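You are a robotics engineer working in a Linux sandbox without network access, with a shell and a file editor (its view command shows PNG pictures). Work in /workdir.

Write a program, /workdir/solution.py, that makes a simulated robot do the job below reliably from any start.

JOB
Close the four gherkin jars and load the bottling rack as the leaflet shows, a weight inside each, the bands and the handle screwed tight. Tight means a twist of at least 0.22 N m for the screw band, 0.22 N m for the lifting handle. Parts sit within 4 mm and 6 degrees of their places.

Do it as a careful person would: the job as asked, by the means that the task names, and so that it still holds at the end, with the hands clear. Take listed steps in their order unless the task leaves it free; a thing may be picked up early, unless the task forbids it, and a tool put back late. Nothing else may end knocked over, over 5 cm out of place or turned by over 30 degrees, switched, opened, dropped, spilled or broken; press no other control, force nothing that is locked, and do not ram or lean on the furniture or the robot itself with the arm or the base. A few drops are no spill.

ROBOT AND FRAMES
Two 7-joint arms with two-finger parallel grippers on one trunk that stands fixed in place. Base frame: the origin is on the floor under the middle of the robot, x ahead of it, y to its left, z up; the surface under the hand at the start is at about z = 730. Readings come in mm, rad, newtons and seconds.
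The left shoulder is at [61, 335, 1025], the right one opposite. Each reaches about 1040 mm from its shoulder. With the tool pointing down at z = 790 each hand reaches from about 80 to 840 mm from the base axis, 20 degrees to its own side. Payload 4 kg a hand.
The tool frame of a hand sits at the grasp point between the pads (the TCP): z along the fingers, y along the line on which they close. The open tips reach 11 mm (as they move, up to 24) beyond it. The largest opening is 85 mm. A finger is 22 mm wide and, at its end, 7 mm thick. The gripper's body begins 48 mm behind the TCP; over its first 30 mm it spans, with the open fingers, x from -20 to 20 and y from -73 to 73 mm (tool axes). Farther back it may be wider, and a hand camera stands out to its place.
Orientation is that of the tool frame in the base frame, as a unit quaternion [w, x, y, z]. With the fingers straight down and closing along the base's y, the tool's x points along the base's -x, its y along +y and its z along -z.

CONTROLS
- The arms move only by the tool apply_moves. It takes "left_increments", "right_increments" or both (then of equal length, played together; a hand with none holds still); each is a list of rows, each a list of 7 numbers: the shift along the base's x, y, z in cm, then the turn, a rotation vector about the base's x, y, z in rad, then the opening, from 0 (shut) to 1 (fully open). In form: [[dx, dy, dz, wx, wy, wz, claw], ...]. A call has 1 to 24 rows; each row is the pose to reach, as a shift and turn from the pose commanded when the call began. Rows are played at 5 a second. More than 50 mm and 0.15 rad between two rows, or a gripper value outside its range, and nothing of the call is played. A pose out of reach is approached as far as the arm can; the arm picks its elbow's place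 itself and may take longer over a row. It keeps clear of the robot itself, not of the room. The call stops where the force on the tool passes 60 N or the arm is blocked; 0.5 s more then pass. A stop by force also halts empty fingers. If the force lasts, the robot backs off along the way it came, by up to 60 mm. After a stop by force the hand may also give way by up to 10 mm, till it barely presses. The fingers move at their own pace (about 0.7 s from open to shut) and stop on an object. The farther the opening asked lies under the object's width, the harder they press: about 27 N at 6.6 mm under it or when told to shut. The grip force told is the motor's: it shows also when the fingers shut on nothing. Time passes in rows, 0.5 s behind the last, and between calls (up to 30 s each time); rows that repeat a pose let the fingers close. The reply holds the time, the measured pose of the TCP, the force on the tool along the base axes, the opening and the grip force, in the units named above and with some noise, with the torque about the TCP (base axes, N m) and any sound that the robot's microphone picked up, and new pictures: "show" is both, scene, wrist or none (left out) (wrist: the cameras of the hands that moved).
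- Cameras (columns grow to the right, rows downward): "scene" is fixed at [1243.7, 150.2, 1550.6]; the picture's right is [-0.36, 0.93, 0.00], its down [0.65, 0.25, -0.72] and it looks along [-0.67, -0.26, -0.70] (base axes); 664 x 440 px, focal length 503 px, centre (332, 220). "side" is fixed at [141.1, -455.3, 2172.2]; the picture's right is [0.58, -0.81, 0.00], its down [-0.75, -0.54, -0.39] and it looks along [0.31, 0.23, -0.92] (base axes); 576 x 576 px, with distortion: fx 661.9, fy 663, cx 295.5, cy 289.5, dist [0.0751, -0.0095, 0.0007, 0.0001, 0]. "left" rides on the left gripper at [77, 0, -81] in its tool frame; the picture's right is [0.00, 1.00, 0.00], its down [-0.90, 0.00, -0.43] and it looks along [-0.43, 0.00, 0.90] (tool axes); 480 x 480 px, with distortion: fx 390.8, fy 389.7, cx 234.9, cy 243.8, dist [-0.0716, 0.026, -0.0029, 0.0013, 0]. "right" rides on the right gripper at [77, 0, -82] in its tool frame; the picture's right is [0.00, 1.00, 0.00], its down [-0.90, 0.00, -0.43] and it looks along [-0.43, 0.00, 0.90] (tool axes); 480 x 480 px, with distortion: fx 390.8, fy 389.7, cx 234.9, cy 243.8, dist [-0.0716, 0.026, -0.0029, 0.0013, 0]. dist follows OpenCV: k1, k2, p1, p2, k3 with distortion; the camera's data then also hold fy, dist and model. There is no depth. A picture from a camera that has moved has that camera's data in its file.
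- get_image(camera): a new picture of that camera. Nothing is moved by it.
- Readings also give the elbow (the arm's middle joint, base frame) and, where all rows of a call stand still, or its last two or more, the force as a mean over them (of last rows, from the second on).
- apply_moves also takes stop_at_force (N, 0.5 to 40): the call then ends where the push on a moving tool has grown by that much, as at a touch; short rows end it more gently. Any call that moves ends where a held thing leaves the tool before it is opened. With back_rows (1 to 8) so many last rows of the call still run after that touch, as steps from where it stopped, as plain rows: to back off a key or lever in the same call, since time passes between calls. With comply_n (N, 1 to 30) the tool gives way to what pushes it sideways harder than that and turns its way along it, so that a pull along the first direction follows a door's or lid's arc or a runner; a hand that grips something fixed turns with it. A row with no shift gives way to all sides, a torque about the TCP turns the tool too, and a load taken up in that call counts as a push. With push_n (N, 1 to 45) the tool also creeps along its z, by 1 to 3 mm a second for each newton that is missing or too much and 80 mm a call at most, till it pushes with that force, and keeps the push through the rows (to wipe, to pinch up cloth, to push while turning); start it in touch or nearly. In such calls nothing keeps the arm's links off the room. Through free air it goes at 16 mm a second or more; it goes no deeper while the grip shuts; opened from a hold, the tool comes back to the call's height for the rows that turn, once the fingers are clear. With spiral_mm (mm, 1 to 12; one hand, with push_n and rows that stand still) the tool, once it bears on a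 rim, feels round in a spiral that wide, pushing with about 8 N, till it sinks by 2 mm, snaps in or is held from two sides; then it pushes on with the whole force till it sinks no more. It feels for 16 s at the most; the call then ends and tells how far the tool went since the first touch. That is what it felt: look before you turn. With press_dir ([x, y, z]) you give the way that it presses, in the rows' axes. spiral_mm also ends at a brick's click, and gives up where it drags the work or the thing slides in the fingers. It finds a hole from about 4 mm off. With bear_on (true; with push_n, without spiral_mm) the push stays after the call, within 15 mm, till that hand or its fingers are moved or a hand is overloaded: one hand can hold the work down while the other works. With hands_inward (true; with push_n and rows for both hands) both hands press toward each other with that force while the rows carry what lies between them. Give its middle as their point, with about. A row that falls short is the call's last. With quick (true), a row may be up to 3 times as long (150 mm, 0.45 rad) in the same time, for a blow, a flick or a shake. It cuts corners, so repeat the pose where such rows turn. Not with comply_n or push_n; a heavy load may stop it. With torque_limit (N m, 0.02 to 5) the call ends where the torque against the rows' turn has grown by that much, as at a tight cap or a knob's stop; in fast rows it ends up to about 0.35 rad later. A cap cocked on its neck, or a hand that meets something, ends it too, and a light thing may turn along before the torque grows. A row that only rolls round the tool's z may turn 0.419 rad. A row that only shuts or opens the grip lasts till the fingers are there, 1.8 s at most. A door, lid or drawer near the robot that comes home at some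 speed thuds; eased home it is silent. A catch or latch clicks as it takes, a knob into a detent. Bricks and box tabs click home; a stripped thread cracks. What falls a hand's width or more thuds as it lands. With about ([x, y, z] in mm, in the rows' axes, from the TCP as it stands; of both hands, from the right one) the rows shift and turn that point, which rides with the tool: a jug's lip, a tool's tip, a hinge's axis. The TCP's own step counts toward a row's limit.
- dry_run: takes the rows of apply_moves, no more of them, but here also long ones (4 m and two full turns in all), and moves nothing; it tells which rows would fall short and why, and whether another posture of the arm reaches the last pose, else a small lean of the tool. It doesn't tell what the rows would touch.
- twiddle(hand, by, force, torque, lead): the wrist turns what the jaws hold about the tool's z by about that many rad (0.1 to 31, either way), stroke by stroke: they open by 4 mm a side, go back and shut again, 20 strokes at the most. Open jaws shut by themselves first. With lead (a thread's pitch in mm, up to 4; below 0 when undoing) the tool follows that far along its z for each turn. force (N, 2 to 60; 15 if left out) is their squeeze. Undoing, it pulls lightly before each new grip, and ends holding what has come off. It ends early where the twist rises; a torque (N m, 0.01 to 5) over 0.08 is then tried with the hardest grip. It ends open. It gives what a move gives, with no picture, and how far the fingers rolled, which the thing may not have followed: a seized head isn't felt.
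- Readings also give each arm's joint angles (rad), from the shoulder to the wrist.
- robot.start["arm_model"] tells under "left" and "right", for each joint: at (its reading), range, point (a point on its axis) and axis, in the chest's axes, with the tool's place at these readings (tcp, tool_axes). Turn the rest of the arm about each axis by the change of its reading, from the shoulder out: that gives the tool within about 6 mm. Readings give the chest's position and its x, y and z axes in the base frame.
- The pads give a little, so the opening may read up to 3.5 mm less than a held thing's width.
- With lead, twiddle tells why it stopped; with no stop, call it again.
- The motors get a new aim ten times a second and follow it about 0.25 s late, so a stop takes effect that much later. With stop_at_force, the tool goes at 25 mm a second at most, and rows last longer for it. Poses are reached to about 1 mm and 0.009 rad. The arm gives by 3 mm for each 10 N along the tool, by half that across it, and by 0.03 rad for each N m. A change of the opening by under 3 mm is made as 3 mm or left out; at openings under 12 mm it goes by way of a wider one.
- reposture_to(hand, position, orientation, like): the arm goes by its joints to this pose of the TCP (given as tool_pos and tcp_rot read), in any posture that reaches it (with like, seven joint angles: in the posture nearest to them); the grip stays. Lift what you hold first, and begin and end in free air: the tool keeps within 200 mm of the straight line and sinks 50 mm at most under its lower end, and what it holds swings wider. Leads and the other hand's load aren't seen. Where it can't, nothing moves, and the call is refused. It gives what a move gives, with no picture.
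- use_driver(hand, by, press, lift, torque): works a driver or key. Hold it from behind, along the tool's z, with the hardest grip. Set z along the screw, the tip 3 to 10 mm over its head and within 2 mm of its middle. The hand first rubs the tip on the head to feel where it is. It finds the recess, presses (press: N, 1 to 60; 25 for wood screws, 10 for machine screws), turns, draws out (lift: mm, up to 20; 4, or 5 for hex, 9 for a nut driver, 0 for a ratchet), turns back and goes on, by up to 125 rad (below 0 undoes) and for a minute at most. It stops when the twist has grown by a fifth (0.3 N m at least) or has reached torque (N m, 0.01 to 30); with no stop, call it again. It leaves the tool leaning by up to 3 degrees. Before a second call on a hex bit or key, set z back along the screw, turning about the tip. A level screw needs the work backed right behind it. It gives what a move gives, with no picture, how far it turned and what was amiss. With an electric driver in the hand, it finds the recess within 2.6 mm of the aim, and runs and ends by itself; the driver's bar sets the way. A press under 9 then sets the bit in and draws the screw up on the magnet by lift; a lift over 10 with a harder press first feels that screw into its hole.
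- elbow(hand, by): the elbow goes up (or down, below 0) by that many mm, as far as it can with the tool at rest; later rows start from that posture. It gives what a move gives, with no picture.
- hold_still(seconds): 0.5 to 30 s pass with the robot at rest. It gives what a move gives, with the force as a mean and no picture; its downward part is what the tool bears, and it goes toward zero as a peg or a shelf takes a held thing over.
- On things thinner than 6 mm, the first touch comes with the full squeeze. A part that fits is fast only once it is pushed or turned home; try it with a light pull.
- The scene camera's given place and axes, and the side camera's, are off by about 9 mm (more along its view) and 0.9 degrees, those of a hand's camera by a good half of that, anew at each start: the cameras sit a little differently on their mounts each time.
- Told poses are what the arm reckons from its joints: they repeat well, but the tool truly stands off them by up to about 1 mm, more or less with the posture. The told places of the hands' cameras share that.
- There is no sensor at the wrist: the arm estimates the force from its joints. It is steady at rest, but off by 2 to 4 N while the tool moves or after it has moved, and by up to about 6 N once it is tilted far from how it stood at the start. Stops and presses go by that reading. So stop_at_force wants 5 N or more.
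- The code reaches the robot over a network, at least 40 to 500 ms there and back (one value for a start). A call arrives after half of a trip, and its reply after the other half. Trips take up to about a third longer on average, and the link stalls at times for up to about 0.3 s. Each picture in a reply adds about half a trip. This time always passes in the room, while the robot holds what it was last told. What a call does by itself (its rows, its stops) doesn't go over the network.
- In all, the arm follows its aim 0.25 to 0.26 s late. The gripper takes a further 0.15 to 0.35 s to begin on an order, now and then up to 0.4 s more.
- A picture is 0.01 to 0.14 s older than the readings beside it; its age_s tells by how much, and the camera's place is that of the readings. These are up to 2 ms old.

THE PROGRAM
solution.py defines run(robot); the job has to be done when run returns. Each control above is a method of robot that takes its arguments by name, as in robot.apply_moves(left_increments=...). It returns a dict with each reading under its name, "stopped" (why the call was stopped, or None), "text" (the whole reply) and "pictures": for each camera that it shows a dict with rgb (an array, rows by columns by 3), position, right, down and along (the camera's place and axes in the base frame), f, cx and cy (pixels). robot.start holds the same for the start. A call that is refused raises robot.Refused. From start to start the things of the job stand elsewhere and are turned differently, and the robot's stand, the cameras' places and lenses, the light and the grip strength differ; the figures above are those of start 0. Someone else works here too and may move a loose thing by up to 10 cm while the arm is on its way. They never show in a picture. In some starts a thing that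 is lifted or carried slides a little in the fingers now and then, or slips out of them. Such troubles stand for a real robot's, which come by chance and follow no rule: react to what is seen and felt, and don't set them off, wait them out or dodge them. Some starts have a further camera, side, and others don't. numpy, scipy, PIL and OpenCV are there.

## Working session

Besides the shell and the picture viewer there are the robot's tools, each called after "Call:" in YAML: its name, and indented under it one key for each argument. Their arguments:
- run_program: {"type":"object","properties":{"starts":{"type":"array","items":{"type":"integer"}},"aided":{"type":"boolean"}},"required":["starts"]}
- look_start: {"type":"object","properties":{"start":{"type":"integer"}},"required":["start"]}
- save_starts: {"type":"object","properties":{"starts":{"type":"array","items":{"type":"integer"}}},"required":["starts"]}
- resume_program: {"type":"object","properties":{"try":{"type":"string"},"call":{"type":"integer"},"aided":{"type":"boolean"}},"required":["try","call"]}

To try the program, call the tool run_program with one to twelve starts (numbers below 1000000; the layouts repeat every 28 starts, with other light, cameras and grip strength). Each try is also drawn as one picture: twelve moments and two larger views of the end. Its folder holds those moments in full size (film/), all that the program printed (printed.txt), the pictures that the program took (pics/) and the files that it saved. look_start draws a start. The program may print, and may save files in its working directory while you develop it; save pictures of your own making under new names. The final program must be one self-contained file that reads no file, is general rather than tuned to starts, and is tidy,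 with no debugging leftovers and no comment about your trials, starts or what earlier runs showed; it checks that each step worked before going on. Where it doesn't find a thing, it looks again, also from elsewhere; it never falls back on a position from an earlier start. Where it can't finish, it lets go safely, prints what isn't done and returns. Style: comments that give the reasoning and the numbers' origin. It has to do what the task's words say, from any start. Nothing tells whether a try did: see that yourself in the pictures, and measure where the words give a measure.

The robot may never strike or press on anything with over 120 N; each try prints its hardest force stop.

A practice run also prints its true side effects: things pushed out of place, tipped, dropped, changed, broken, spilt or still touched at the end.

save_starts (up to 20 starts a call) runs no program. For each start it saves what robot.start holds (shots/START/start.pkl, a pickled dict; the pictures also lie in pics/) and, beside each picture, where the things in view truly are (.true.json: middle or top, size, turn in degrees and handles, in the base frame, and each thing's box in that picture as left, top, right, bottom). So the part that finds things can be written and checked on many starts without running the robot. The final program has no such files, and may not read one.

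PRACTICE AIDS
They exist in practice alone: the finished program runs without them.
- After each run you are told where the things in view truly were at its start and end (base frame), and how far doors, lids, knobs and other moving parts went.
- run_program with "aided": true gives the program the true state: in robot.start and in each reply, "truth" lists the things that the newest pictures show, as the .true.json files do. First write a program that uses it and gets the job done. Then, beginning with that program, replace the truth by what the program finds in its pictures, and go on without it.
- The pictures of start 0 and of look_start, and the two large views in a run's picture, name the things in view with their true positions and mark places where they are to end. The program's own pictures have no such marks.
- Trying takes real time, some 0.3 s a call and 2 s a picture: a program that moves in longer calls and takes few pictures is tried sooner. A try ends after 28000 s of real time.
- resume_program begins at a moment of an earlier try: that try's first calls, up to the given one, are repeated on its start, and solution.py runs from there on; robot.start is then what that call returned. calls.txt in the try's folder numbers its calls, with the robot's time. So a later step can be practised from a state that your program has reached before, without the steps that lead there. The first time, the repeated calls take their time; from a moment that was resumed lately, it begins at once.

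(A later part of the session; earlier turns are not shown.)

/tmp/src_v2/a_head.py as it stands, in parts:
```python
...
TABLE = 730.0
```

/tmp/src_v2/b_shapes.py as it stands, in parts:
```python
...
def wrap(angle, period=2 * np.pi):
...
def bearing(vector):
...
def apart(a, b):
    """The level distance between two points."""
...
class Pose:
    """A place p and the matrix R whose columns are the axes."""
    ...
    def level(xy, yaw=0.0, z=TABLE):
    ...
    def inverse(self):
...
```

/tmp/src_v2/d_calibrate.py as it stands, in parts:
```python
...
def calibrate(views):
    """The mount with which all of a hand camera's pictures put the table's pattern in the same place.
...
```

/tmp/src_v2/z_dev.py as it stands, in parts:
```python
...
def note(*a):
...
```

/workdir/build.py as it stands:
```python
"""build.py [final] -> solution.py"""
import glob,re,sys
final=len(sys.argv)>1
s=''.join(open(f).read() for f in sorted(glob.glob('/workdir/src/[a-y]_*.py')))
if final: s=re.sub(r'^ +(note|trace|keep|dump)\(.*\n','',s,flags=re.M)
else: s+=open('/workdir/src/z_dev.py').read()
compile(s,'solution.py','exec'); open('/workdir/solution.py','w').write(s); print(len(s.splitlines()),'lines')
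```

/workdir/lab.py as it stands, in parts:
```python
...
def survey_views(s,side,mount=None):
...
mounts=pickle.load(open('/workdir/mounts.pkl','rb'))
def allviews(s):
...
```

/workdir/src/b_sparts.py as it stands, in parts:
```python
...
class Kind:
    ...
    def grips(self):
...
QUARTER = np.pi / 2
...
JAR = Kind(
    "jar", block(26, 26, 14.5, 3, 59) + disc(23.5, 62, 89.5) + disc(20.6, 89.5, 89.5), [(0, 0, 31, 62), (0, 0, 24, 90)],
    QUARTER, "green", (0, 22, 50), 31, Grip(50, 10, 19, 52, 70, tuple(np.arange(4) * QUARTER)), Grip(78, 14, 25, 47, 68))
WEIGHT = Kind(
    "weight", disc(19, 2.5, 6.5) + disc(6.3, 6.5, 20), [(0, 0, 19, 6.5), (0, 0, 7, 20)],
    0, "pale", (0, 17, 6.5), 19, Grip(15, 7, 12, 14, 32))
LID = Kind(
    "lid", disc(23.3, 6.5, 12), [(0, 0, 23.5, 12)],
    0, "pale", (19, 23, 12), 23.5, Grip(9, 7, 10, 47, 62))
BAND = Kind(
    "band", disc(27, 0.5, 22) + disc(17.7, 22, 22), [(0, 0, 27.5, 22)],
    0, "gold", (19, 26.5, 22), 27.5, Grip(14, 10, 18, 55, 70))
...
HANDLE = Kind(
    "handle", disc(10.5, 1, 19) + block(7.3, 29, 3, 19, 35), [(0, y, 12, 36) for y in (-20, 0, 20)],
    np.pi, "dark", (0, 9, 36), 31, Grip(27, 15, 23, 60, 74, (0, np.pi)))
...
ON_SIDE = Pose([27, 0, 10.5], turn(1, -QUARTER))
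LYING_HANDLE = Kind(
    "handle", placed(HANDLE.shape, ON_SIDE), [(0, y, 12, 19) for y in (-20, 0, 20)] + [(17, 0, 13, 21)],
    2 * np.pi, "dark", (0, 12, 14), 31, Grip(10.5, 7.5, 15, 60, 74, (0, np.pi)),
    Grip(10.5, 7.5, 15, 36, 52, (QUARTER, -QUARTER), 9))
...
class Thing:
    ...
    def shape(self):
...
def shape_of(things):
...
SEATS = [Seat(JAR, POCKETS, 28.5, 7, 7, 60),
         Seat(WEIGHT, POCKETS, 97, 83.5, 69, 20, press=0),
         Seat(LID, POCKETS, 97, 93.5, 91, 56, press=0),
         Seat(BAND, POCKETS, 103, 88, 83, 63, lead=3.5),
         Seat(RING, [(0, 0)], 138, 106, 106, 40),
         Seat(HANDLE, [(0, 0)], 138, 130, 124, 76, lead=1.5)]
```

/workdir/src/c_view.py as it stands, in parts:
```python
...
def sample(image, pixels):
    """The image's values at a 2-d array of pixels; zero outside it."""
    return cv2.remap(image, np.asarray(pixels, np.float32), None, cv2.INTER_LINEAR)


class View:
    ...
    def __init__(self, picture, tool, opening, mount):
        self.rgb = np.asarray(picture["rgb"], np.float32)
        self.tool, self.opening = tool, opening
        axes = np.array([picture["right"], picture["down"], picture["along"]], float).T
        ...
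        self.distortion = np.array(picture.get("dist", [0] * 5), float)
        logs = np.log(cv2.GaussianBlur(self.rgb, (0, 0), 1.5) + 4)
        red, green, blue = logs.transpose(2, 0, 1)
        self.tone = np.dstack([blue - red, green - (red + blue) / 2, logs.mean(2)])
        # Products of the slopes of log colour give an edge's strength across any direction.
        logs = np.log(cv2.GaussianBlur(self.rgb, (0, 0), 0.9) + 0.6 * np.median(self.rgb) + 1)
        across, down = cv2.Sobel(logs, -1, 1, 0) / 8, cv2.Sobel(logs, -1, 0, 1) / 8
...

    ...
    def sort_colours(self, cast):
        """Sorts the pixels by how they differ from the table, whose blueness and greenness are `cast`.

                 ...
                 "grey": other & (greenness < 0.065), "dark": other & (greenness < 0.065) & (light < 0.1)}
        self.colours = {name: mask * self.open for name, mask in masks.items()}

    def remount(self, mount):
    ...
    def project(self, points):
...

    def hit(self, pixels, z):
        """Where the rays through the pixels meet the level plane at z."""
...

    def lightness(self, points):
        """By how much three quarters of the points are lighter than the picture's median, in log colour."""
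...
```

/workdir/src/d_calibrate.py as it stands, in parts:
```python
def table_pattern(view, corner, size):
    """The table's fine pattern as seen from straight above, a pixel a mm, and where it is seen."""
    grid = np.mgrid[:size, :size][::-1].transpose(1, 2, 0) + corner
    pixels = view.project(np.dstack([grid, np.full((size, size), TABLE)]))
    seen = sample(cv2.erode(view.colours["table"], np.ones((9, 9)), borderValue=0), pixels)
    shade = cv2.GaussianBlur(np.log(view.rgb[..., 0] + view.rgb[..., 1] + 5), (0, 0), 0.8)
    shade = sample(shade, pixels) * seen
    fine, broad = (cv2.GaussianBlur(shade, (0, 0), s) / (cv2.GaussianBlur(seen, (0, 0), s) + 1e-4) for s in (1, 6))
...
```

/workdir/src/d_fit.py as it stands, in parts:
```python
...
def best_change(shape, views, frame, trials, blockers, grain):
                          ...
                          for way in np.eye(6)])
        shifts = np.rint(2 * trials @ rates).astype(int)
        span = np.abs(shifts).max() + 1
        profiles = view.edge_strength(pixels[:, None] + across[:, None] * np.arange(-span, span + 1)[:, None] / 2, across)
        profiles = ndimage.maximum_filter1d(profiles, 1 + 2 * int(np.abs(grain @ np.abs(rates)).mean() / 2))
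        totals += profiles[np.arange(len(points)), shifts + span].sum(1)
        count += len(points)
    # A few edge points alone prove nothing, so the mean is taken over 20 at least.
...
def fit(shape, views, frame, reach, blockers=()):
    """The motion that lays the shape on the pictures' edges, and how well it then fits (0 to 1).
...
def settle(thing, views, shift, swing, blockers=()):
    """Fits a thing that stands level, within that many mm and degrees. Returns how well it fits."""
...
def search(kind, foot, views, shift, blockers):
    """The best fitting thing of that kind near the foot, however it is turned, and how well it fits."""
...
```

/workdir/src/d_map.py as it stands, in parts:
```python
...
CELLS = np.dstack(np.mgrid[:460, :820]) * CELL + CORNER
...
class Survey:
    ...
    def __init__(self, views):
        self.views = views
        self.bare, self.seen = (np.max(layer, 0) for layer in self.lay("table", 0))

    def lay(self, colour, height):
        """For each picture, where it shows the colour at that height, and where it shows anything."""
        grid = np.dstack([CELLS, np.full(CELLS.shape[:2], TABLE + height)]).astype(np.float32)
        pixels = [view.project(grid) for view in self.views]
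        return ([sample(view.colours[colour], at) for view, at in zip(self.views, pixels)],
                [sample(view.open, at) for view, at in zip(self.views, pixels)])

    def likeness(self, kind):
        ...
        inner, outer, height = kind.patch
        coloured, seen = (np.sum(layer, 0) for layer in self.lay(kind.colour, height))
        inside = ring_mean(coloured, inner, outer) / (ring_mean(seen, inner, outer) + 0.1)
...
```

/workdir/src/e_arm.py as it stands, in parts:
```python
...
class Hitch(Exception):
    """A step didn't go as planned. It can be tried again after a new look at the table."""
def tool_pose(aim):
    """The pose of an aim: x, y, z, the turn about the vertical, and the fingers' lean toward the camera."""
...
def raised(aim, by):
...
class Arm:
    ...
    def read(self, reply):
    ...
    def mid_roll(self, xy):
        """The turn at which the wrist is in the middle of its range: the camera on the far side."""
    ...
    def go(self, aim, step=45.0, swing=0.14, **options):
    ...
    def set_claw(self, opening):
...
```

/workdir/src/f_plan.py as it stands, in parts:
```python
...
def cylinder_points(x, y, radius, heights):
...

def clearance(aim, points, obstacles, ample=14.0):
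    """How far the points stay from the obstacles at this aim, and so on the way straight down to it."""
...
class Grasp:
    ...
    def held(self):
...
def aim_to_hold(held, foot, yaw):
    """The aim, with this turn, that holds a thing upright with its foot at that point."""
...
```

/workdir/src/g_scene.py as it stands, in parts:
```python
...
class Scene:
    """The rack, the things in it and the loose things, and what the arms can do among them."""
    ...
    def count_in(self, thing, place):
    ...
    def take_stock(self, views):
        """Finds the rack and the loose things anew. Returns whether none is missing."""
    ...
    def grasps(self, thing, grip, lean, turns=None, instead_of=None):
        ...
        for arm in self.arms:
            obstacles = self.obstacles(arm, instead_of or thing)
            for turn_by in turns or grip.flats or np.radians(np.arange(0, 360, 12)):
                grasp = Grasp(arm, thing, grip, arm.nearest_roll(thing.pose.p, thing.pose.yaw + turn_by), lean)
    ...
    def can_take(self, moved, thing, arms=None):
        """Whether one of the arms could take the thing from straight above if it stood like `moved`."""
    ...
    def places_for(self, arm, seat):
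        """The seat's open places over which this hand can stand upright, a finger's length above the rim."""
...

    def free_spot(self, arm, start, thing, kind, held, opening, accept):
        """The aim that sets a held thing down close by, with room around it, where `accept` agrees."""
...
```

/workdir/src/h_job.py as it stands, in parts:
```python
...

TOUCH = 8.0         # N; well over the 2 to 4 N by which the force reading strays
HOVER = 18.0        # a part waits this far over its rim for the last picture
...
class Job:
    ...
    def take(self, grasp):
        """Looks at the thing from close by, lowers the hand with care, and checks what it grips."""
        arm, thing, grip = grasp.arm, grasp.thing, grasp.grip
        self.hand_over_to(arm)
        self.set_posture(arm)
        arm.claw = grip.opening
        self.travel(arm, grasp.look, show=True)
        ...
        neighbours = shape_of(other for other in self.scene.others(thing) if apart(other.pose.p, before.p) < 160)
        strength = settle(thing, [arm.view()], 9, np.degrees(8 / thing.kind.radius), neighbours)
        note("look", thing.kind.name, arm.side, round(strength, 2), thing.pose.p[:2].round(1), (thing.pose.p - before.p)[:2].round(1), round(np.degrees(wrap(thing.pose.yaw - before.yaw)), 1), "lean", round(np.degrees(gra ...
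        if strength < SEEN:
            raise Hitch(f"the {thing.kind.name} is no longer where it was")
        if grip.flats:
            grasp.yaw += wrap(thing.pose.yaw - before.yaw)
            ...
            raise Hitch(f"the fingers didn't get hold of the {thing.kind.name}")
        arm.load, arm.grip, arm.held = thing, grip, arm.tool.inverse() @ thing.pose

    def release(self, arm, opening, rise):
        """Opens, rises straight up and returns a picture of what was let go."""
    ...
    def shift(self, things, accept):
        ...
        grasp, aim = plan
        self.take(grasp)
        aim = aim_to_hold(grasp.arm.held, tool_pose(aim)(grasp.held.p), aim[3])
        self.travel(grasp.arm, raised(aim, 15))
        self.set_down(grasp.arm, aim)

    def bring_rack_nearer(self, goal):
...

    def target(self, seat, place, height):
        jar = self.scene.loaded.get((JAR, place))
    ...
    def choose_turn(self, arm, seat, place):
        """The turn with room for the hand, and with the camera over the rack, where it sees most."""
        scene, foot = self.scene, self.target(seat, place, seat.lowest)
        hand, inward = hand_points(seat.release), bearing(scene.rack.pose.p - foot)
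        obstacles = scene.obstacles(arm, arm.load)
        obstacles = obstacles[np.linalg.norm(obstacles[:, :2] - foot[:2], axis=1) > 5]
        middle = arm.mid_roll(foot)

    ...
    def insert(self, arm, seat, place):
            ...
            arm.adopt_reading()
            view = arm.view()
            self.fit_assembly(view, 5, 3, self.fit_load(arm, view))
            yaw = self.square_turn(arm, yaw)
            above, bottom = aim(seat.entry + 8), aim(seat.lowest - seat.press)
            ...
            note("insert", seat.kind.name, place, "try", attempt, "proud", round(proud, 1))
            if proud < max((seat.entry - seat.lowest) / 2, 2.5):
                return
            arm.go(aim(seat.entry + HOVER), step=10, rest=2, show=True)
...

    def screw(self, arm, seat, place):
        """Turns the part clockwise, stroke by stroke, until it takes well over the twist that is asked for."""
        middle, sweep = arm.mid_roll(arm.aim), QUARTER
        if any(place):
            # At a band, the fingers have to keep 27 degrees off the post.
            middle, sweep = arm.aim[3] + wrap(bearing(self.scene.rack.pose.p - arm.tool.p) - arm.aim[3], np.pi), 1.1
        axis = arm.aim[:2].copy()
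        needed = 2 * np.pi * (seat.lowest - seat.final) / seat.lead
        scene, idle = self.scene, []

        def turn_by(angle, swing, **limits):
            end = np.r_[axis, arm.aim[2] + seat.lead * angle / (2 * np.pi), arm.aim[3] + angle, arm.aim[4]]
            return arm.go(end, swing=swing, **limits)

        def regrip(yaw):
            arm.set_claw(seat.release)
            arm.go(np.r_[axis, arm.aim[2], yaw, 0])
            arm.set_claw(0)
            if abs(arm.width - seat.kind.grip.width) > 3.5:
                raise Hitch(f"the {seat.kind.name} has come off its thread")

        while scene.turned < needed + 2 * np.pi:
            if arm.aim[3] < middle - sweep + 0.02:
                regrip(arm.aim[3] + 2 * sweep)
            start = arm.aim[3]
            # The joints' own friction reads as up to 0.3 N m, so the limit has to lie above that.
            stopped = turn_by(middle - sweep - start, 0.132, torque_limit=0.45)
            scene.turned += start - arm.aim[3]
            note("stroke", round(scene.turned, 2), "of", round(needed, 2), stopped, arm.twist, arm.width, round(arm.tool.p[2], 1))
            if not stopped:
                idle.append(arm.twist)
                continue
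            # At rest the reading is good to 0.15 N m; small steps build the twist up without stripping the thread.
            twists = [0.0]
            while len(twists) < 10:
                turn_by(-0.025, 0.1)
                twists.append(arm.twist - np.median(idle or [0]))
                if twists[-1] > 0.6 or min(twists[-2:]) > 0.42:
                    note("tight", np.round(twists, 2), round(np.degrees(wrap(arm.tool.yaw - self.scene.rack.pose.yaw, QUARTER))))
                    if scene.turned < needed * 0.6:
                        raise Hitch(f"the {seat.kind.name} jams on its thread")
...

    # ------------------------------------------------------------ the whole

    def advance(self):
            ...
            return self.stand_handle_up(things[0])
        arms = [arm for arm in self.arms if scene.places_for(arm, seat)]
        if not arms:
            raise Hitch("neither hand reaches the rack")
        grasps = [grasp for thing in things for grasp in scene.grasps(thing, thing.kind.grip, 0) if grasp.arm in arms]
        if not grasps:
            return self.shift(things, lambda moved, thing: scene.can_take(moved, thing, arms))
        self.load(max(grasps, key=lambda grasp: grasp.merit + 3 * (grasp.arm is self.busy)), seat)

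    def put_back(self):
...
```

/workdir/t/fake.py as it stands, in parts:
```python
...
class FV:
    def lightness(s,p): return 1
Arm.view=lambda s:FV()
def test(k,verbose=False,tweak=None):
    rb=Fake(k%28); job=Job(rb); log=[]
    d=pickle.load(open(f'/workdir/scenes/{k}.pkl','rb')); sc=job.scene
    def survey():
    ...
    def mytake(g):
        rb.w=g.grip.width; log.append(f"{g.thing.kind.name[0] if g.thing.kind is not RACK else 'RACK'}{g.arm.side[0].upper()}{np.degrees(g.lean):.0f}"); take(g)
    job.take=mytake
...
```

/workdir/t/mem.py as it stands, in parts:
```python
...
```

```bash
cd /workdir; cp -r src /tmp/src_v3; cat t/sub.py; cat > /tmp/ed.py <<'EOF'
import sys; sys.path.insert(0,'t')
from sub import sub
J='src/h_job.py'
s=open(J).read()
a=s.index("    def screw(self, arm, seat, place):"); b=s.index("    # ------------------------------------------------------------ the whole")
s=s[:a]+'''    def screw(self, arm, seat, place):
        """Turns the part clockwise, stroke by stroke, until it takes well over the twist that is asked for."""
        scene, banding = self.scene, seat.kind is BAND
        middle, sweep = arm.mid_roll(arm.aim), QUARTER
        if banding:
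            # The fingers have to keep 27 degrees off the post.
            middle, sweep = arm.aim[3] + wrap(bearing(scene.rack.pose.p - arm.tool.p) - arm.aim[3], np.pi), 1.1
        axis = arm.aim[:2].copy()
        needed = 2 * np.pi * (seat.lowest - seat.final) / seat.lead
        idle, resisted = [0.0], False

        def twist():
            """Over what is read while the part turns freely; at rest that is good to 0.15 N m."""
            return arm.twist - np.median(idle)

        def turn_by(angle, swing, **limits):
            end = np.r_[axis, arm.aim[2] + seat.lead * angle / (2 * np.pi), arm.aim[3] + angle, arm.aim[4]]
            return arm.go(end, swing=swing, **limits)

        def regrip(yaw):
            arm.set_claw(seat.release)
            arm.go(np.r_[axis, arm.aim[2], yaw, 0])
            arm.set_claw(0)
            if abs(arm.width - seat.kind.grip.width) > 3.5:
                raise Hitch(f"the {seat.kind.name} has come off its thread")

        def tighten():
            """Builds the twist up in small steps, so as not to strip the thread. Tells whether it is tight."""
            for again in range(4):
                # On the corners of a band's twelve flats the fingers slip at about 0.35 N m,
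                # so each new grip lies a quarter of a flat further on.
                if banding and (again or arm.aim[3] < middle - sweep + 0.15):
                    regrip(middle + wrap(arm.aim[3] - 0.13 - middle, np.pi / 6))
                twists = [0.0]
                for _ in range(10):
                    turn_by(-0.025, 0.1)
                    twists.append(twist())
                    if twists[-1] > 0.6 or min(twists[-2:]) > 0.42:
                        note("tight", np.round(twists, 2), arm.width)
                        return True
                note("not tight", np.round(twists, 2), arm.width)
                if max(twists) < TIGHT:
                    return False
            return True

        while scene.turned < needed + 2 * np.pi:
            if arm.aim[3] < middle - sweep + 0.02:
                regrip(arm.aim[3] + 2 * sweep)
            start = arm.aim[3]
            # The joints' own friction reads as up to 0.3 N m, so the limit has to lie above that.
            stopped = turn_by(middle - sweep - start, 0.132, torque_limit=0.45)
            scene.turned += start - arm.aim[3]
            note("stroke", round(scene.turned, 2), "of", round(needed, 2), stopped, arm.twist, arm.width, round(arm.tool.p[2], 1))
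            if not stopped and (scene.turned < needed or twist() < 0.3):
                idle += [arm.twist] * (scene.turned < needed)
            elif tighten():
                if scene.turned < needed * 0.6:
                    raise Hitch(f"the {seat.kind.name} jams on its thread")
                if banding:
                    # The jar has turned along to the end of its 8 degrees of play; this squares it again.
                    arm.go(arm.aim + [0, 0, 0, np.radians(9.5), 0], swing=0.05)
                return
            resisted |= stopped
        # Only a part that met no resistance is surely off its thread, and may be lifted and set on anew.
        scene.turned = needed * resisted
        raise Hitch(f"the {seat.kind.name} doesn't get tight")

    def load(self, grasps, seat):
        """Takes a thing by the best of the grasps, and puts it into the nearest open place."""
        grasp = max(grasps, key=lambda grasp: grasp.merit + 3 * (grasp.arm is self.busy))
        scene, arm, thing = self.scene, grasp.arm, grasp.thing
        place = min(scene.places_for(arm, seat), key=lambda place: apart(self.target(place, 0), thing.pose.p))
        if not self.take(grasp):
            return
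        scene.doubted = seat, place
        if not scene.turned:
            self.insert(arm, seat, place)
        scene.loose.remove(thing)
        arm.load = None
        if seat.lead:
            self.screw(arm, seat, place)
            scene.count_in(thing, place)
        thing.pose = Pose.level(self.target(place, 0), (arm.tool if seat.lead else scene.rack.pose).yaw,
                                TABLE + seat.final)
        view = self.release(arm, seat.release, thing.top - arm.aim[2] + 65)
        if seat.lead:
            self.fit_assembly(view, 3, 2)
        else:
            self.confirm(thing, place, view)

    def confirm(self, thing, place, view):
        """Counts the thing as loaded if the picture shows it in its place."""
        scene = self.scene
        self.fit_assembly(view, 3, 2, thing.shape)
        # A jar has 1.5 mm of play each way, and may shift as it is filled.
        stack = [thing, *(other for (_, at), other in scene.loaded.items() if at == place)]
        rest = shape_of(other for other in scene.assembly if other not in stack)
        change, _ = fit(shape_of(stack), [view], Pose(thing.pose.p), (3, 3, 0, 0, 0, 0), rest)
        for other in stack * any(place):
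            other.pose = change @ other.pose
        swing = 4 * bool(thing.kind.period)
        _, strength = fit(thing.shape, [view], Pose(thing.pose.p), (1.5, 1.5, 0, 0, 0, swing), rest)
        # Edges of glass, and behind it, are faint. But gherkins make a jar's middle 60 % green or more, against
        # 20 % at most in an empty pocket; and a weight on them is paler than most of the picture.
        inside = thing.pose(np.vstack([cylinder_points(0, 0, radius, [thing.kind.patch[2]]) for radius in (4, 8, 13)]))
        if thing.kind is JAR:
            view.sort_colours(self.busy.cast)
            there = strength > SEEN and view.share("green", inside) > 0.4
            note("green", round(view.share("green", inside), 2))
        else:
            there = view.lightness(inside) > 0.15 if thing.kind is WEIGHT else strength > SEATED
        note("placed", thing.kind.name, round(strength, 2), change.p[:2].round(2), "in rack", scene.rack.pose.inverse()(thing.pose.p)[:2].round(1), "light", round(view.lightness(inside), 2))
        if not there:
            raise Hitch(f"the {thing.kind.name} isn't seen in its place")
        scene.count_in(thing, place)

    def inspect(self, seat, place):
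        """A part that went missing on its way to a place may have dropped in. This looks there from close by."""
        scene = self.scene
        arm = next((arm for arm in (self.busy, *self.arms) if place in scene.places_for(arm, seat)), self.busy)
        height = max(seat.lowest - seat.lead * scene.turned / (2 * np.pi), seat.final) if seat.lead else seat.final
        thing = Thing(seat.kind, Pose.level(self.target(place, 0), scene.rack.pose.yaw, TABLE + height))
        self.hand_over_to(arm)
        arm.claw = seat.kind.grip.opening
        # Each try looks from another side.
        yaw = arm.mid_roll(thing.pose.p) + 0.8 * wrap(scene.setbacks - 1, 3)
        self.travel(arm, np.r_[thing.pose.p[:2], max(thing.top + 65, TABLE + 170), yaw, 0], show=True)
        view = arm.view()
        if seat.kind in (JAR, WEIGHT, LID):
            return self.confirm(thing, place, view)
        # The others still have to be turned, so they are taken up again from there.
        self.fit_assembly(view, 5, 3, thing.shape)
        thing, strength = search(seat.kind, self.target(place, height), [view], 5, shape_of(scene.assembly))
        note("inspect", seat.kind.name, round(strength, 2))
        grasps = scene.loading_grasps([thing], seat)
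        if strength < SEATED or not grasps:
            raise Hitch(f"the {thing.kind.name} isn't seen in its place")
        scene.loose.append(thing)
        self.load(grasps, seat)

'''+s[b:]
s=s.replace("self.target(seat, place,","self.target(place,").replace("def target(self, seat, place, height)","def target(self, place, height)")
open(J,'w').write(s)
sub(J,'''        arms = [arm for arm in self.arms if scene.places_for(arm, seat)]
        if not arms:
            raise Hitch("neither hand reaches the rack")
        grasps = [grasp for thing in things for grasp in scene.grasps(thing, thing.kind.grip, 0) if grasp.arm in arms]
        if not grasps:
            return self.shift(things, lambda moved, thing: scene.can_take(moved, thing, arms))
        self.load(max(grasps, key=lambda grasp: grasp.merit + 3 * (grasp.arm is self.busy)), seat)
''','''        arms = [arm for arm in self.arms if scene.places_for(arm, seat)]
        if not arms:
            raise Hitch("neither hand reaches the rack")
        grasps = scene.loading_grasps(things, seat)
        if grasps:
            return self.load(grasps, seat)
        self.shift(things, lambda moved, thing: scene.can_take(moved, thing, arms))
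''')
sub(J,'''        """Looks at the thing from close by, lowers the hand with care, and checks what it grips."""
''','''        """Looks at the thing from close by, lowers the hand with care, and checks what it grips.

        Returns False, with the hand still empty, if the handle turns out to lie where it seemed to stand, or the reverse.
        """
''')
sub(J,'''        strength = settle(thing, [arm.view()], 9, np.degrees(8 / thing.kind.radius), neighbours)
''','''        view = arm.view()
        strength = settle(thing, [view], 9, np.degrees(8 / thing.kind.radius), neighbours)
''')
sub(J,'''        if strength < SEEN:
            raise Hitch(f"the {thing.kind.name} is no longer where it was")
''','''        if thing.kind.name == "handle" and not self.scene.doubted:
            rival, better = search(LYING_HANDLE if thing.kind is HANDLE else HANDLE, before.p, [view], 20, neighbours)
            note("rival", round(better, 2))
            if better > max(strength + 0.02, SEATED):
                thing.kind, thing.pose = rival.kind, rival.pose
                return False
        if strength < SEEN:
            raise Hitch(f"the {thing.kind.name} is no longer where it was")
''')
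sub(J,'''        arm.load, arm.grip, arm.held = thing, grip, arm.tool.inverse() @ thing.pose
''','''        arm.load, arm.grip, arm.held = thing, grip, arm.tool.inverse() @ thing.pose
        return True
''')
sub(J,'''        self.take(grasp)
        aim = aim_to_hold(grasp.arm.held, tool_pose(aim)(grasp.held.p), aim[3])
        self.travel(grasp.arm, raised(aim, 15))
        self.set_down(grasp.arm, aim)
''','''        if self.take(grasp):
            aim = aim_to_hold(grasp.arm.held, tool_pose(aim)(grasp.held.p), aim[3])
            self.travel(grasp.arm, raised(aim, 15))
            self.set_down(grasp.arm, aim)
''')
sub(J,'''        self.take(grasp)
        handle.kind, arm.held = HANDLE, arm.held @ ON_SIDE
        self.travel(arm, raised(aim, 15))
        self.set_down(arm, aim)
''','''        if self.take(grasp):
            handle.kind, arm.held = HANDLE, arm.held @ ON_SIDE
            self.travel(arm, raised(aim, 15))
            self.set_down(arm, aim)
''')
sub(J,'''            if proud < max((seat.entry - seat.lowest) / 2, 2.5):
''','''            # A part that stops short has landed on a rim; one that finds no hold has gone past its seat.
            if -2.5 < proud < max((seat.entry - seat.lowest) / 2, 2.5):
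''')
sub(J,'''        obstacles = scene.obstacles(arm, arm.load)
        obstacles = obstacles[np.linalg.norm(obstacles[:, :2] - foot[:2], axis=1) > 5]
''','''        obstacles = around(foot, scene.obstacles(arm, arm.load))
''')
sub(J,'''TOUCH = 8.0 ''','''TIGHT = 0.22        # N m, as the job asks
TOUCH = 8.0 ''')
sub('src/f_plan.py','''def clearance(aim,''','''def around(foot, obstacles):
    """The obstacles without those that a part at this foot sits on or in."""
    return obstacles[np.linalg.norm(obstacles[:, :2] - foot[:2], axis=1) > 5]


def clearance(aim,''')
G='src/g_scene.py'
sub(G,'''            obstacles = self.obstacles(arm, instead_of or thing)
''','''            obstacles = around(thing.pose.p, self.obstacles(arm, instead_of or thing))
''')
sub(G,'''    def free_spot(self''','''    def loading_grasps(self, things, seat):
        """The grasps from straight above by a hand that also reaches an open place."""
        return [grasp for thing in things for grasp in self.grasps(thing, thing.kind.grip, 0)
                if self.places_for(grasp.arm, seat)]

    def free_spot(self''')
# memory
V='src/c_view.py'
sub(V,'''        self.colours = {name: mask * self.open for name, mask in masks.items()}
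''','''        self.colours = {name: mask & (self.open > 0) for name, mask in masks.items()}
''')
sub(V,'''    return cv2.remap(image, np.asarray(pixels, np.float32), None, cv2.INTER_LINEAR)''','''    return cv2.remap(np.asarray(image, np.float32), np.asarray(pixels, np.float32), None, cv2.INTER_LINEAR)''')
sub(V,'''        self.rgb = np.asarray(picture["rgb"], np.float32)
''','''        self.rgb = np.asarray(picture["rgb"], np.uint8)
''')
sub(V,'''        logs = np.log(cv2.GaussianBlur(self.rgb, (0, 0), 1.5) + 4)
''','''        rgb = self.rgb.astype(np.float32)
        logs = np.log(cv2.GaussianBlur(rgb, (0, 0), 1.5) + 4)
''')
sub(V,'''np.log(cv2.GaussianBlur(self.rgb, (0, 0), 0.9) + 0.6 * np.median(self.rgb) + 1)''','''np.log(cv2.GaussianBlur(rgb, (0, 0), 0.9) + 0.6 * np.median(rgb) + 1)''')
sub(V,'''    def lightness(self''','''    def share(self, colour, points):
        return sample(self.colours[colour], self.project(points)[None]).mean()

    def lightness(self''')
C='src/d_calibrate.py'
sub(C,'''    grid = np.mgrid[:size, :size][::-1].transpose(1, 2, 0) + corner
    pixels = view.project(np.dstack([grid, np.full((size, size), TABLE)]))
    seen = sample(cv2.erode(view.colours["table"], np.ones((9, 9)), borderValue=0), pixels)
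    shade = cv2.GaussianBlur(np.log(view.rgb[..., 0] + view.rgb[..., 1] + 5), (0, 0), 0.8)
''','''    pixels = view.project_map(np.mgrid[:size, :size][::-1].transpose(1, 2, 0) + corner, TABLE)
    seen = sample(cv2.erode(view.colours["table"].astype(np.uint8), np.ones((9, 9)), borderValue=0), pixels)
    shade = cv2.GaussianBlur(np.log(view.rgb[..., :2].sum(2, dtype=np.float32) + 5), (0, 0), 0.8)
''')
sub(V,'''    def hit(self''','''    def project_map(self, cells, z):
        """The pixels of a level grid. Only every fourth cell is projected, to save time and memory."""
        coarse = cv2.resize(cells, None, fx=0.25, fy=0.25, interpolation=cv2.INTER_AREA)
        pixels = self.project(np.dstack([coarse, np.full(coarse.shape[:2], z)]))
        return cv2.resize(pixels.astype(np.float32), cells.shape[1::-1])

    def hit(self''')
M='src/d_map.py'
sub(M,'''        self.bare, self.seen = (np.max(layer, 0) for layer in self.lay("table", 0))

    def lay(self, colour, height):
        """For each picture, where it shows the colour at that height, and where it shows anything."""
        grid = np.dstack([CELLS, np.full(CELLS.shape[:2], TABLE + height)]).astype(np.float32)
        pixels = [view.project(grid) for view in self.views]
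        return ([sample(view.colours[colour], at) for view, at in zip(self.views, pixels)],
                [sample(view.open, at) for view, at in zip(self.views, pixels)])
''','''        self.bare, self.seen = self.lay("table", 0, np.maximum)

    def lay(self, colour, height, combine):
        """Where the pictures show the colour at that height, and where they show anything."""
        layers = np.zeros((2, *CELLS.shape[:2]), np.float32)
        for view in self.views:
            pixels = view.project_map(CELLS, TABLE + height)
            layers = combine(layers, [sample(view.colours[colour], pixels), sample(view.open, pixels)])
        return layers
''')
sub(M,'''(np.sum(layer, 0) for layer in self.lay(kind.colour, height))''','''self.lay(kind.colour, height, np.add)''')
F='src/d_fit.py'
sub(F,'''        shifts = np.rint(2 * trials @ rates).astype(int)
''','''        shifts = np.rint(np.float32(2 * trials) @ np.float32(rates)).astype(np.int16)
''')
sub(F,'''        totals += profiles[np.arange(len(points)), shifts + span].sum(1)
''','''        totals += [profiles[np.arange(len(points)), row + span].sum() for row in shifts]
''')
EOF
python3 /tmp/ed.py && PYTHONPATH=$PYTHONPATH:/workdir python3 t/mem.py
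```

```text
def sub(f,a,b):
    f='/workdir/src/'+f if '/' not in f else f
    s=open(f).read(); assert s.count(a)==1,(f,a,s.count(a)); open(f,'w').write(s.replace(a,b))
start 10 MB peak 10 cpu 0.0
import 105 MB peak 107 cpu 0.6
views 238 MB peak 238 cpu 1.1
calib 245 MB peak 322 cpu 2.0
True
stock 269 MB peak 322 cpu 40.5
fit 255 MB peak 337 cpu 41.0
[('band', 694.3, -289.5), ('band', 730.3, -528.4), ('lid', 560.3, 220.9), ('weight', 621.2, 140.6), ('jar', 740.2, 365.8), ('jar', 468.0, -21.1)]
```

```bash
cd /workdir; cat > t/prof.py <<'EOF'
from lab import *
import cProfile,pstats
vs=allviews(1); sc=Scene([])
cProfile.runctx('sc.take_stock(vs)',globals(),locals(),'/tmp/p.out')
pstats.Stats('/tmp/p.out').sort_stats('tottime').print_stats(12)
EOF
PYTHONPATH=$PYTHONPATH:/workdir python3 t/prof.py | tail -20 | cut -c1-150; top -bn1 | head -12; env | grep -i thread
```

```text
         11100837 function calls (11097742 primitive calls) in 23.667 seconds

   Ordered by: internal time
   List reduced from 243 to 12 due to restriction <12>

   ncalls  tottime  percall  cumtime  percall filename:lineno(function)
      512   11.289    0.022   20.661    0.040 /workdir/src/d_fit.py:25(best_change)
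  1913273    3.456    0.000    3.456    0.000 {method 'reduce' of 'numpy.ufunc' objects}
  1893549    1.552    0.000    1.552    0.000 {built-in method numpy.arange}
      100    0.791    0.008    0.817    0.008 /workdir/src/d_map.py:18(covered)
  1899650    0.679    0.000    3.863    0.000 {method 'sum' of 'numpy.ndarray' objects}
    10624    0.627    0.000    0.774    0.000 /workdir/src/c_view.py:85(project)
     2878    0.559    0.000    0.559    0.000 {remap}
       32    0.429    0.013    0.429    0.013 {filter2D}
   189792    0.384    0.000    0.384    0.000 {built-in method numpy.array}
     7010    0.370    0.000    0.712    0.000 /workdir/src/b_shapes.py:102(hides)
  1971632    0.268    0.000    0.268    0.000 {built-in method builtins.len}


top - 23:48:31 up  8:32,  0 users,  load average: 1.11, 0.49, 0.28
Tasks: 79 total, 1 running, 78 sleep, 0 d-sleep, 0 stopped, 0 zombie
%Cpu(s):  0.0 us,  0.0 sy,  0.0 ni, 97.4 id,  0.0 wa,  0.0 hi,  0.0 si,  2.6 st 
MiB Mem :   3984.7 total,   3470.5 free,    337.8 used,    404.0 buff/cache     
MiB Swap:      0.0 total,      0.0 free,      0.0 used.   3646.9 avail Mem 

  PID USER      PR  NI    VIRT    RES    SHR S  %CPU  %MEM     TIME+ COMMAND
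  443 root      20   0   28736  22572   5088 S   5.0   0.6   2:10.27 python3.13
    1 root      10 -10   66012  13720  10044 S   0.0   0.3   1:19.94 process_a+
    2 root      20   0       0      0      0 S   0.0   0.0   0:00.00 kthreadd
    3 root      20   0       0      0      0 S   0.0   0.0   0:00.00 pool_work+
    4 root       0 -20       0      0      0 I   0.0   0.0   0:00.00 kworker/R+
```

```bash
cd /workdir; cat > /tmp/ed.py <<'EOF'
import sys; sys.path.insert(0,'t')
from sub import sub
F='src/d_fit.py'
sub(F,'''        totals += [profiles[np.arange(len(points)), row + span].sum() for row in shifts]
''','''        middles = np.arange(len(points)) * profiles.shape[1] + span
        totals += np.concatenate([profiles.take(middles + part).sum(1) for part in np.array_split(shifts, 16)])
''')
sub(F,"span = np.abs(shifts).max() + 1","span = int(np.abs(shifts).max()) + 1")
sub('t/fake.py',"    def lightness(s,p): return 1\n","    def lightness(s,p): return 1\n    def share(s,c,p): return 1\n    def sort_colours(s,c): pass\nns['search']=lambda *a:(None,0)\n")
sub('t/fake.py',"; take(g)","; return take(g)")
EOF
python3 /tmp/ed.py;  PYTHONPATH=$PYTHONPATH:/workdir python3 t/mem.py; PYTHONPATH=$PYTHONPATH:/workdir python3 t/fake.py 1 2 3 7 12 14 2>&1 | cut -c1-200; cat > t/cal.py <<'EOF'
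from lab import *
for s in (1,2,3,7):
    for side in ('left','right'):
        m,c=mounts[(s,side)]; v=survey_views(s,side)
        for x in v: x.sort_colours(c)
        m2,miss=calibrate(v); print(s,side,(m2-m).round(2),round(miss,2))
EOF
PYTHONPATH=$PYTHONPATH:/workdir python3 t/cal.py
```

```text
start 10 MB peak 10 cpu 0.0
import 105 MB peak 107 cpu 0.5
views 238 MB peak 238 cpu 1.0
calib 245 MB peak 322 cpu 2.0
True
stock 269 MB peak 322 cpu 18.4
fit 255 MB peak 337 cpu 18.7
[('band', 694.3, -289.5), ('band', 730.3, -528.4), ('lid', 560.3, 220.9), ('weight', 621.2, 140.6), ('jar', 740.2, 365.8), ('jar', 468.0, -21.1)]
Traceback (most recent call last):
  File "/workdir/t/fake.py", line 45, in test
    try: job.work(); left=sc.open_seats()
         ~~~~~~~~^^
  File "/workdir/src/h_job.py", line 542, in work
    if self.attempt(self.advance):
       ~~~~~~~~~~~~^^^^^^^^^^^^^^
  File "/workdir/src/h_job.py", line 528, in attempt
    step(*arguments)
    ~~~~^^^^^^^^^^^^
  File "/workdir/src/h_job.py", line 484, in advance
    return self.inspect(*scene.doubted)
           ~~~~~~~~~~~~^^^^^^^^^^^^^^^^
  File "/workdir/src/h_job.py", line 470, in inspect
    grasps = scene.loading_grasps([thing], seat)
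  File "/workdir/src/g_scene.py", line 136, in loading_grasps
    return [grasp for thing in things for grasp in self.grasps(thing, thing.kind.grip, 0)
                                                                      ^^^^^^^^^^
AttributeError: 'NoneType' object has no attribute 'kind'
Setback: the jar doesn't go in
Setback: the jar doesn't go in
Setback: the jar doesn't go in
Setback: the jar doesn't go in
Setback: the band doesn't go in
1 LEFT 2s rows 1563 calls 209 [800. -82.] [570.   0.] jR0* hR0* jL0* RACKR24 RACKR12 RACKR12 RACKR0 jR0* jR0* jR0* jR0* wL35* bR0*
Traceback (most recent call last):
  File "/workdir/t/fake.py", line 45, in test
    try: job.work(); left=sc.open_seats()
         ~~~~~~~~^^
  File "/workdir/src/h_job.py", line 542, in work
    if self.attempt(self.advance):
       ~~~~~~~~~~~~^^^^^^^^^^^^^^
  File "/workdir/src/h_job.py", line 528, in attempt
    step(*arguments)
    ~~~~^^^^^^^^^^^^
  File "/workdir/src/h_job.py", line 484, in advance
    return self.inspect(*scene.doubted)
           ~~~~~~~~~~~~^^^^^^^^^^^^^^^^
  File "/workdir/src/h_job.py", line 470, in inspect
    grasps = scene.loading_grasps([thing], seat)
  File "/workdir/src/g_scene.py", line 136, in loading_grasps
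    return [grasp for thing in things for grasp in self.grasps(thing, thing.kind.grip, 0)
                                                                      ^^^^^^^^^^
AttributeError: 'NoneType' object has no attribute 'kind'
Setback: the jar doesn't go in
Setback: the jar doesn't go in
Setback: the jar doesn't go in
Setback: the jar doesn't go in
Setback: the band doesn't go in
2 LEFT 2s rows 1496 calls 190 [660.  -1.] [560. -10.] bR0* RACKR12 RACKR0 jL0* jL0* jL0* jL0* wL35* lL35* bR0*
Traceback (most recent call last):
  File "/workdir/t/fake.py", line 45, in test
    try: job.work(); left=sc.open_seats()
         ~~~~~~~~^^
  File "/workdir/src/h_job.py", line 542, in work
    if self.attempt(self.advance):
       ~~~~~~~~~~~~^^^^^^^^^^^^^^
  File "/workdir/src/h_job.py", line 528, in attempt
    step(*arguments)
    ~~~~^^^^^^^^^^^^
  File "/workdir/src/h_job.py", line 484, in advance
    return self.inspect(*scene.doubted)
           ~~~~~~~~~~~~^^^^^^^^^^^^^^^^
  File "/workdir/src/h_job.py", line 470, in inspect
    grasps = scene.loading_grasps([thing], seat)
  File "/workdir/src/g_scene.py", line 136, in loading_grasps
    return [grasp for thing in things for grasp in self.grasps(thing, thing.kind.grip, 0)
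                                                                      ^^^^^^^^^^
AttributeError: 'NoneType' object has no attribute 'kind'
Setback: the jar doesn't go in
Setback: the jar doesn't go in
Setback: the jar doesn't go in
Setback: the jar doesn't go in
Setback: the band doesn't go in
3 LEFT 2s rows 1545 calls 199 [ 670. -115.] [550. -30.] lR0* lR0* jL0* RACKR0 RACKR0 jL0* jL0* jL0* jL0* wL12* bR0*
Traceback (most recent call last):
  File "/workdir/t/fake.py", line 45, in test
    try: job.work(); left=sc.open_seats()
         ~~~~~~~~^^
  File "/workdir/src/h_job.py", line 542, in work
    if self.attempt(self.advance):
       ~~~~~~~~~~~~^^^^^^^^^^^^^^
  File "/workdir/src/h_job.py", line 528, in attempt
    step(*arguments)
    ~~~~^^^^^^^^^^^^
  File "/workdir/src/h_job.py", line 484, in advance
    return self.inspect(*scene.doubted)
           ~~~~~~~~~~~~^^^^^^^^^^^^^^^^
  File "/workdir/src/h_job.py", line 470, in inspect
    grasps = scene.loading_grasps([thing], seat)
  File "/workdir/src/g_scene.py", line 136, in loading_grasps
    return [grasp for thing in things for grasp in self.grasps(thing, thing.kind.grip, 0)
                                                                      ^^^^^^^^^^
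AttributeError: 'NoneType' object has no attribute 'kind'
Setback: the jar doesn't go in
Setback: the jar doesn't go in
Setback: the jar doesn't go in
Setback: the jar doesn't go in
Setback: the band doesn't go in
7 LEFT 2s rows 1492 calls 196 [772.  89.] [550.  20.] jL0* wL0* RACKL12 RACKL12 RACKL0 jL0* jL0* jL0* jL0* lL12* bR0*
Traceback (most recent call last):
  File "/workdir/t/fake.py", line 45, in test
    try: job.work(); left=sc.open_seats()
         ~~~~~~~~^^
  File "/workdir/src/h_job.py", line 542, in work
    if self.attempt(self.advance):
       ~~~~~~~~~~~~^^^^^^^^^^^^^^
  File "/workdir/src/h_job.py", line 528, in attempt
    step(*arguments)
    ~~~~^^^^^^^^^^^^
  File "/workdir/src/h_job.py", line 484, in advance
    return self.inspect(*scene.doubted)
           ~~~~~~~~~~~~^^^^^^^^^^^^^^^^
  File "/workdir/src/h_job.py", line 470, in inspect
    grasps = scene.loading_grasps([thing], seat)
  File "/workdir/src/g_scene.py", line 136, in loading_grasps
    return [grasp for thing in things for grasp in self.grasps(thing, thing.kind.grip, 0)
                                                                      ^^^^^^^^^^
AttributeError: 'NoneType' object has no attribute 'kind'
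Setback: the jar doesn't go in
Setback: the jar doesn't go in
Setback: the jar doesn't go in
Setback: the jar doesn't go in
Setback: the band doesn't go in
12 LEFT 2s rows 1528 calls 195 [ 661. -102.] [530. -50.] bR0* RACKR0 RACKR0 jR0* jR0* jR0* jR0* wR24* lR12* lL12* bR0*
Traceback (most recent call last):
  File "/workdir/t/fake.py", line 45, in test
    try: job.work(); left=sc.open_seats()
         ~~~~~~~~^^
  File "/workdir/src/h_job.py", line 542, in work
    if self.attempt(self.advance):
       ~~~~~~~~~~~~^^^^^^^^^^^^^^
  File "/workdir/src/h_job.py", line 528, in attempt
    step(*arguments)
    ~~~~^^^^^^^^^^^^
  File "/workdir/src/h_job.py", line 484, in advance
    return self.inspect(*scene.doubted)
           ~~~~~~~~~~~~^^^^^^^^^^^^^^^^
  File "/workdir/src/h_job.py", line 470, in inspect
    grasps = scene.loading_grasps([thing], seat)
  File "/workdir/src/g_scene.py", line 136, in loading_grasps
    return [grasp for thing in things for grasp in self.grasps(thing, thing.kind.grip, 0)
                                                                      ^^^^^^^^^^
AttributeError: 'NoneType' object has no attribute 'kind'
Setback: the jar doesn't go in
Setback: the jar doesn't go in
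Setback: the jar doesn't go in
Setback: the jar doesn't go in
Setback: the band doesn't go in
14 LEFT 2s rows 1499 calls 195 [ 704. -103.] [580.   0.] lL0* lL0* lL0* RACKR0 RACKR0 RACKR0 jL0* jL0* jL0* jL0* bR0*
1 left [-0.   -0.01 -0.   -0.01  0.    0.  ] 0.19
1 right [-0.   -0.02  0.   -0.01  0.   -0.  ] 0.19
2 left [-0. -0. -0.  0.  0. -0.] 0.24
2 right [-0.04  0.08 -0.05  0.05  0.02  0.02] 0.24
3 left [ 0.01 -0.02 -0.01 -0.01 -0.01 -0.  ] 0.21
3 right [-0.01  0.   -0.01  0.    0.01  0.  ] 0.22
7 left [-0.01 -0.01 -0.   -0.    0.    0.  ] 0.3
7 right [-0.04 -0.    0.03 -0.    0.02 -0.  ] 0.31
```

```bash
cd /workdir; python3 - <<'EOF'
import sys; sys.path.insert(0,'t')
from sub import sub
sub('t/fake.py',"Arm.view=lambda","for _s in SEATS: object.__setattr__(_s,'press',0)\nArm.view=lambda")
EOF
PYTHONPATH=$PYTHONPATH:/workdir python3 t/fake.py 1 2 3 7 12 14 2>&1 | cut -c1-200; python3 build.py
```

```text
1 ok 2s rows 1691 calls 219 [800. -82.] [570.   0.] jR0* hR0* jL0* RACKR24 RACKR12 RACKR12 RACKR0 jL24* wL35* hR0* hR50*
2 ok 2s rows 1581 calls 200 [660.  -1.] [560. -10.] bR0* RACKR12 RACKR0 wL35* lL35* bR24* hR0* hR50*
3 ok 2s rows 1672 calls 213 [ 670. -115.] [550. -30.] lR0* lR0* jL0* RACKR0 RACKR0 jR24* jL35* wL12* hR0* hR50*
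7 ok 2s rows 1536 calls 196 [772.  89.] [550.  20.] jL0* wL0* RACKL12 RACKL12 RACKL0 jL24* lL12* hR50*
12 ok 2s rows 1559 calls 196 [ 661. -102.] [530. -50.] bR0* RACKR0 RACKR0 jL24* wR24* lR12* lL12* hR50*
14 ok 2s rows 1604 calls 210 [ 704. -103.] [580.   0.] lL0* lL0* lL0* RACKR0 RACKR0 RACKR0 jL24* jL45* bR12* hR50*
1713 lines
```

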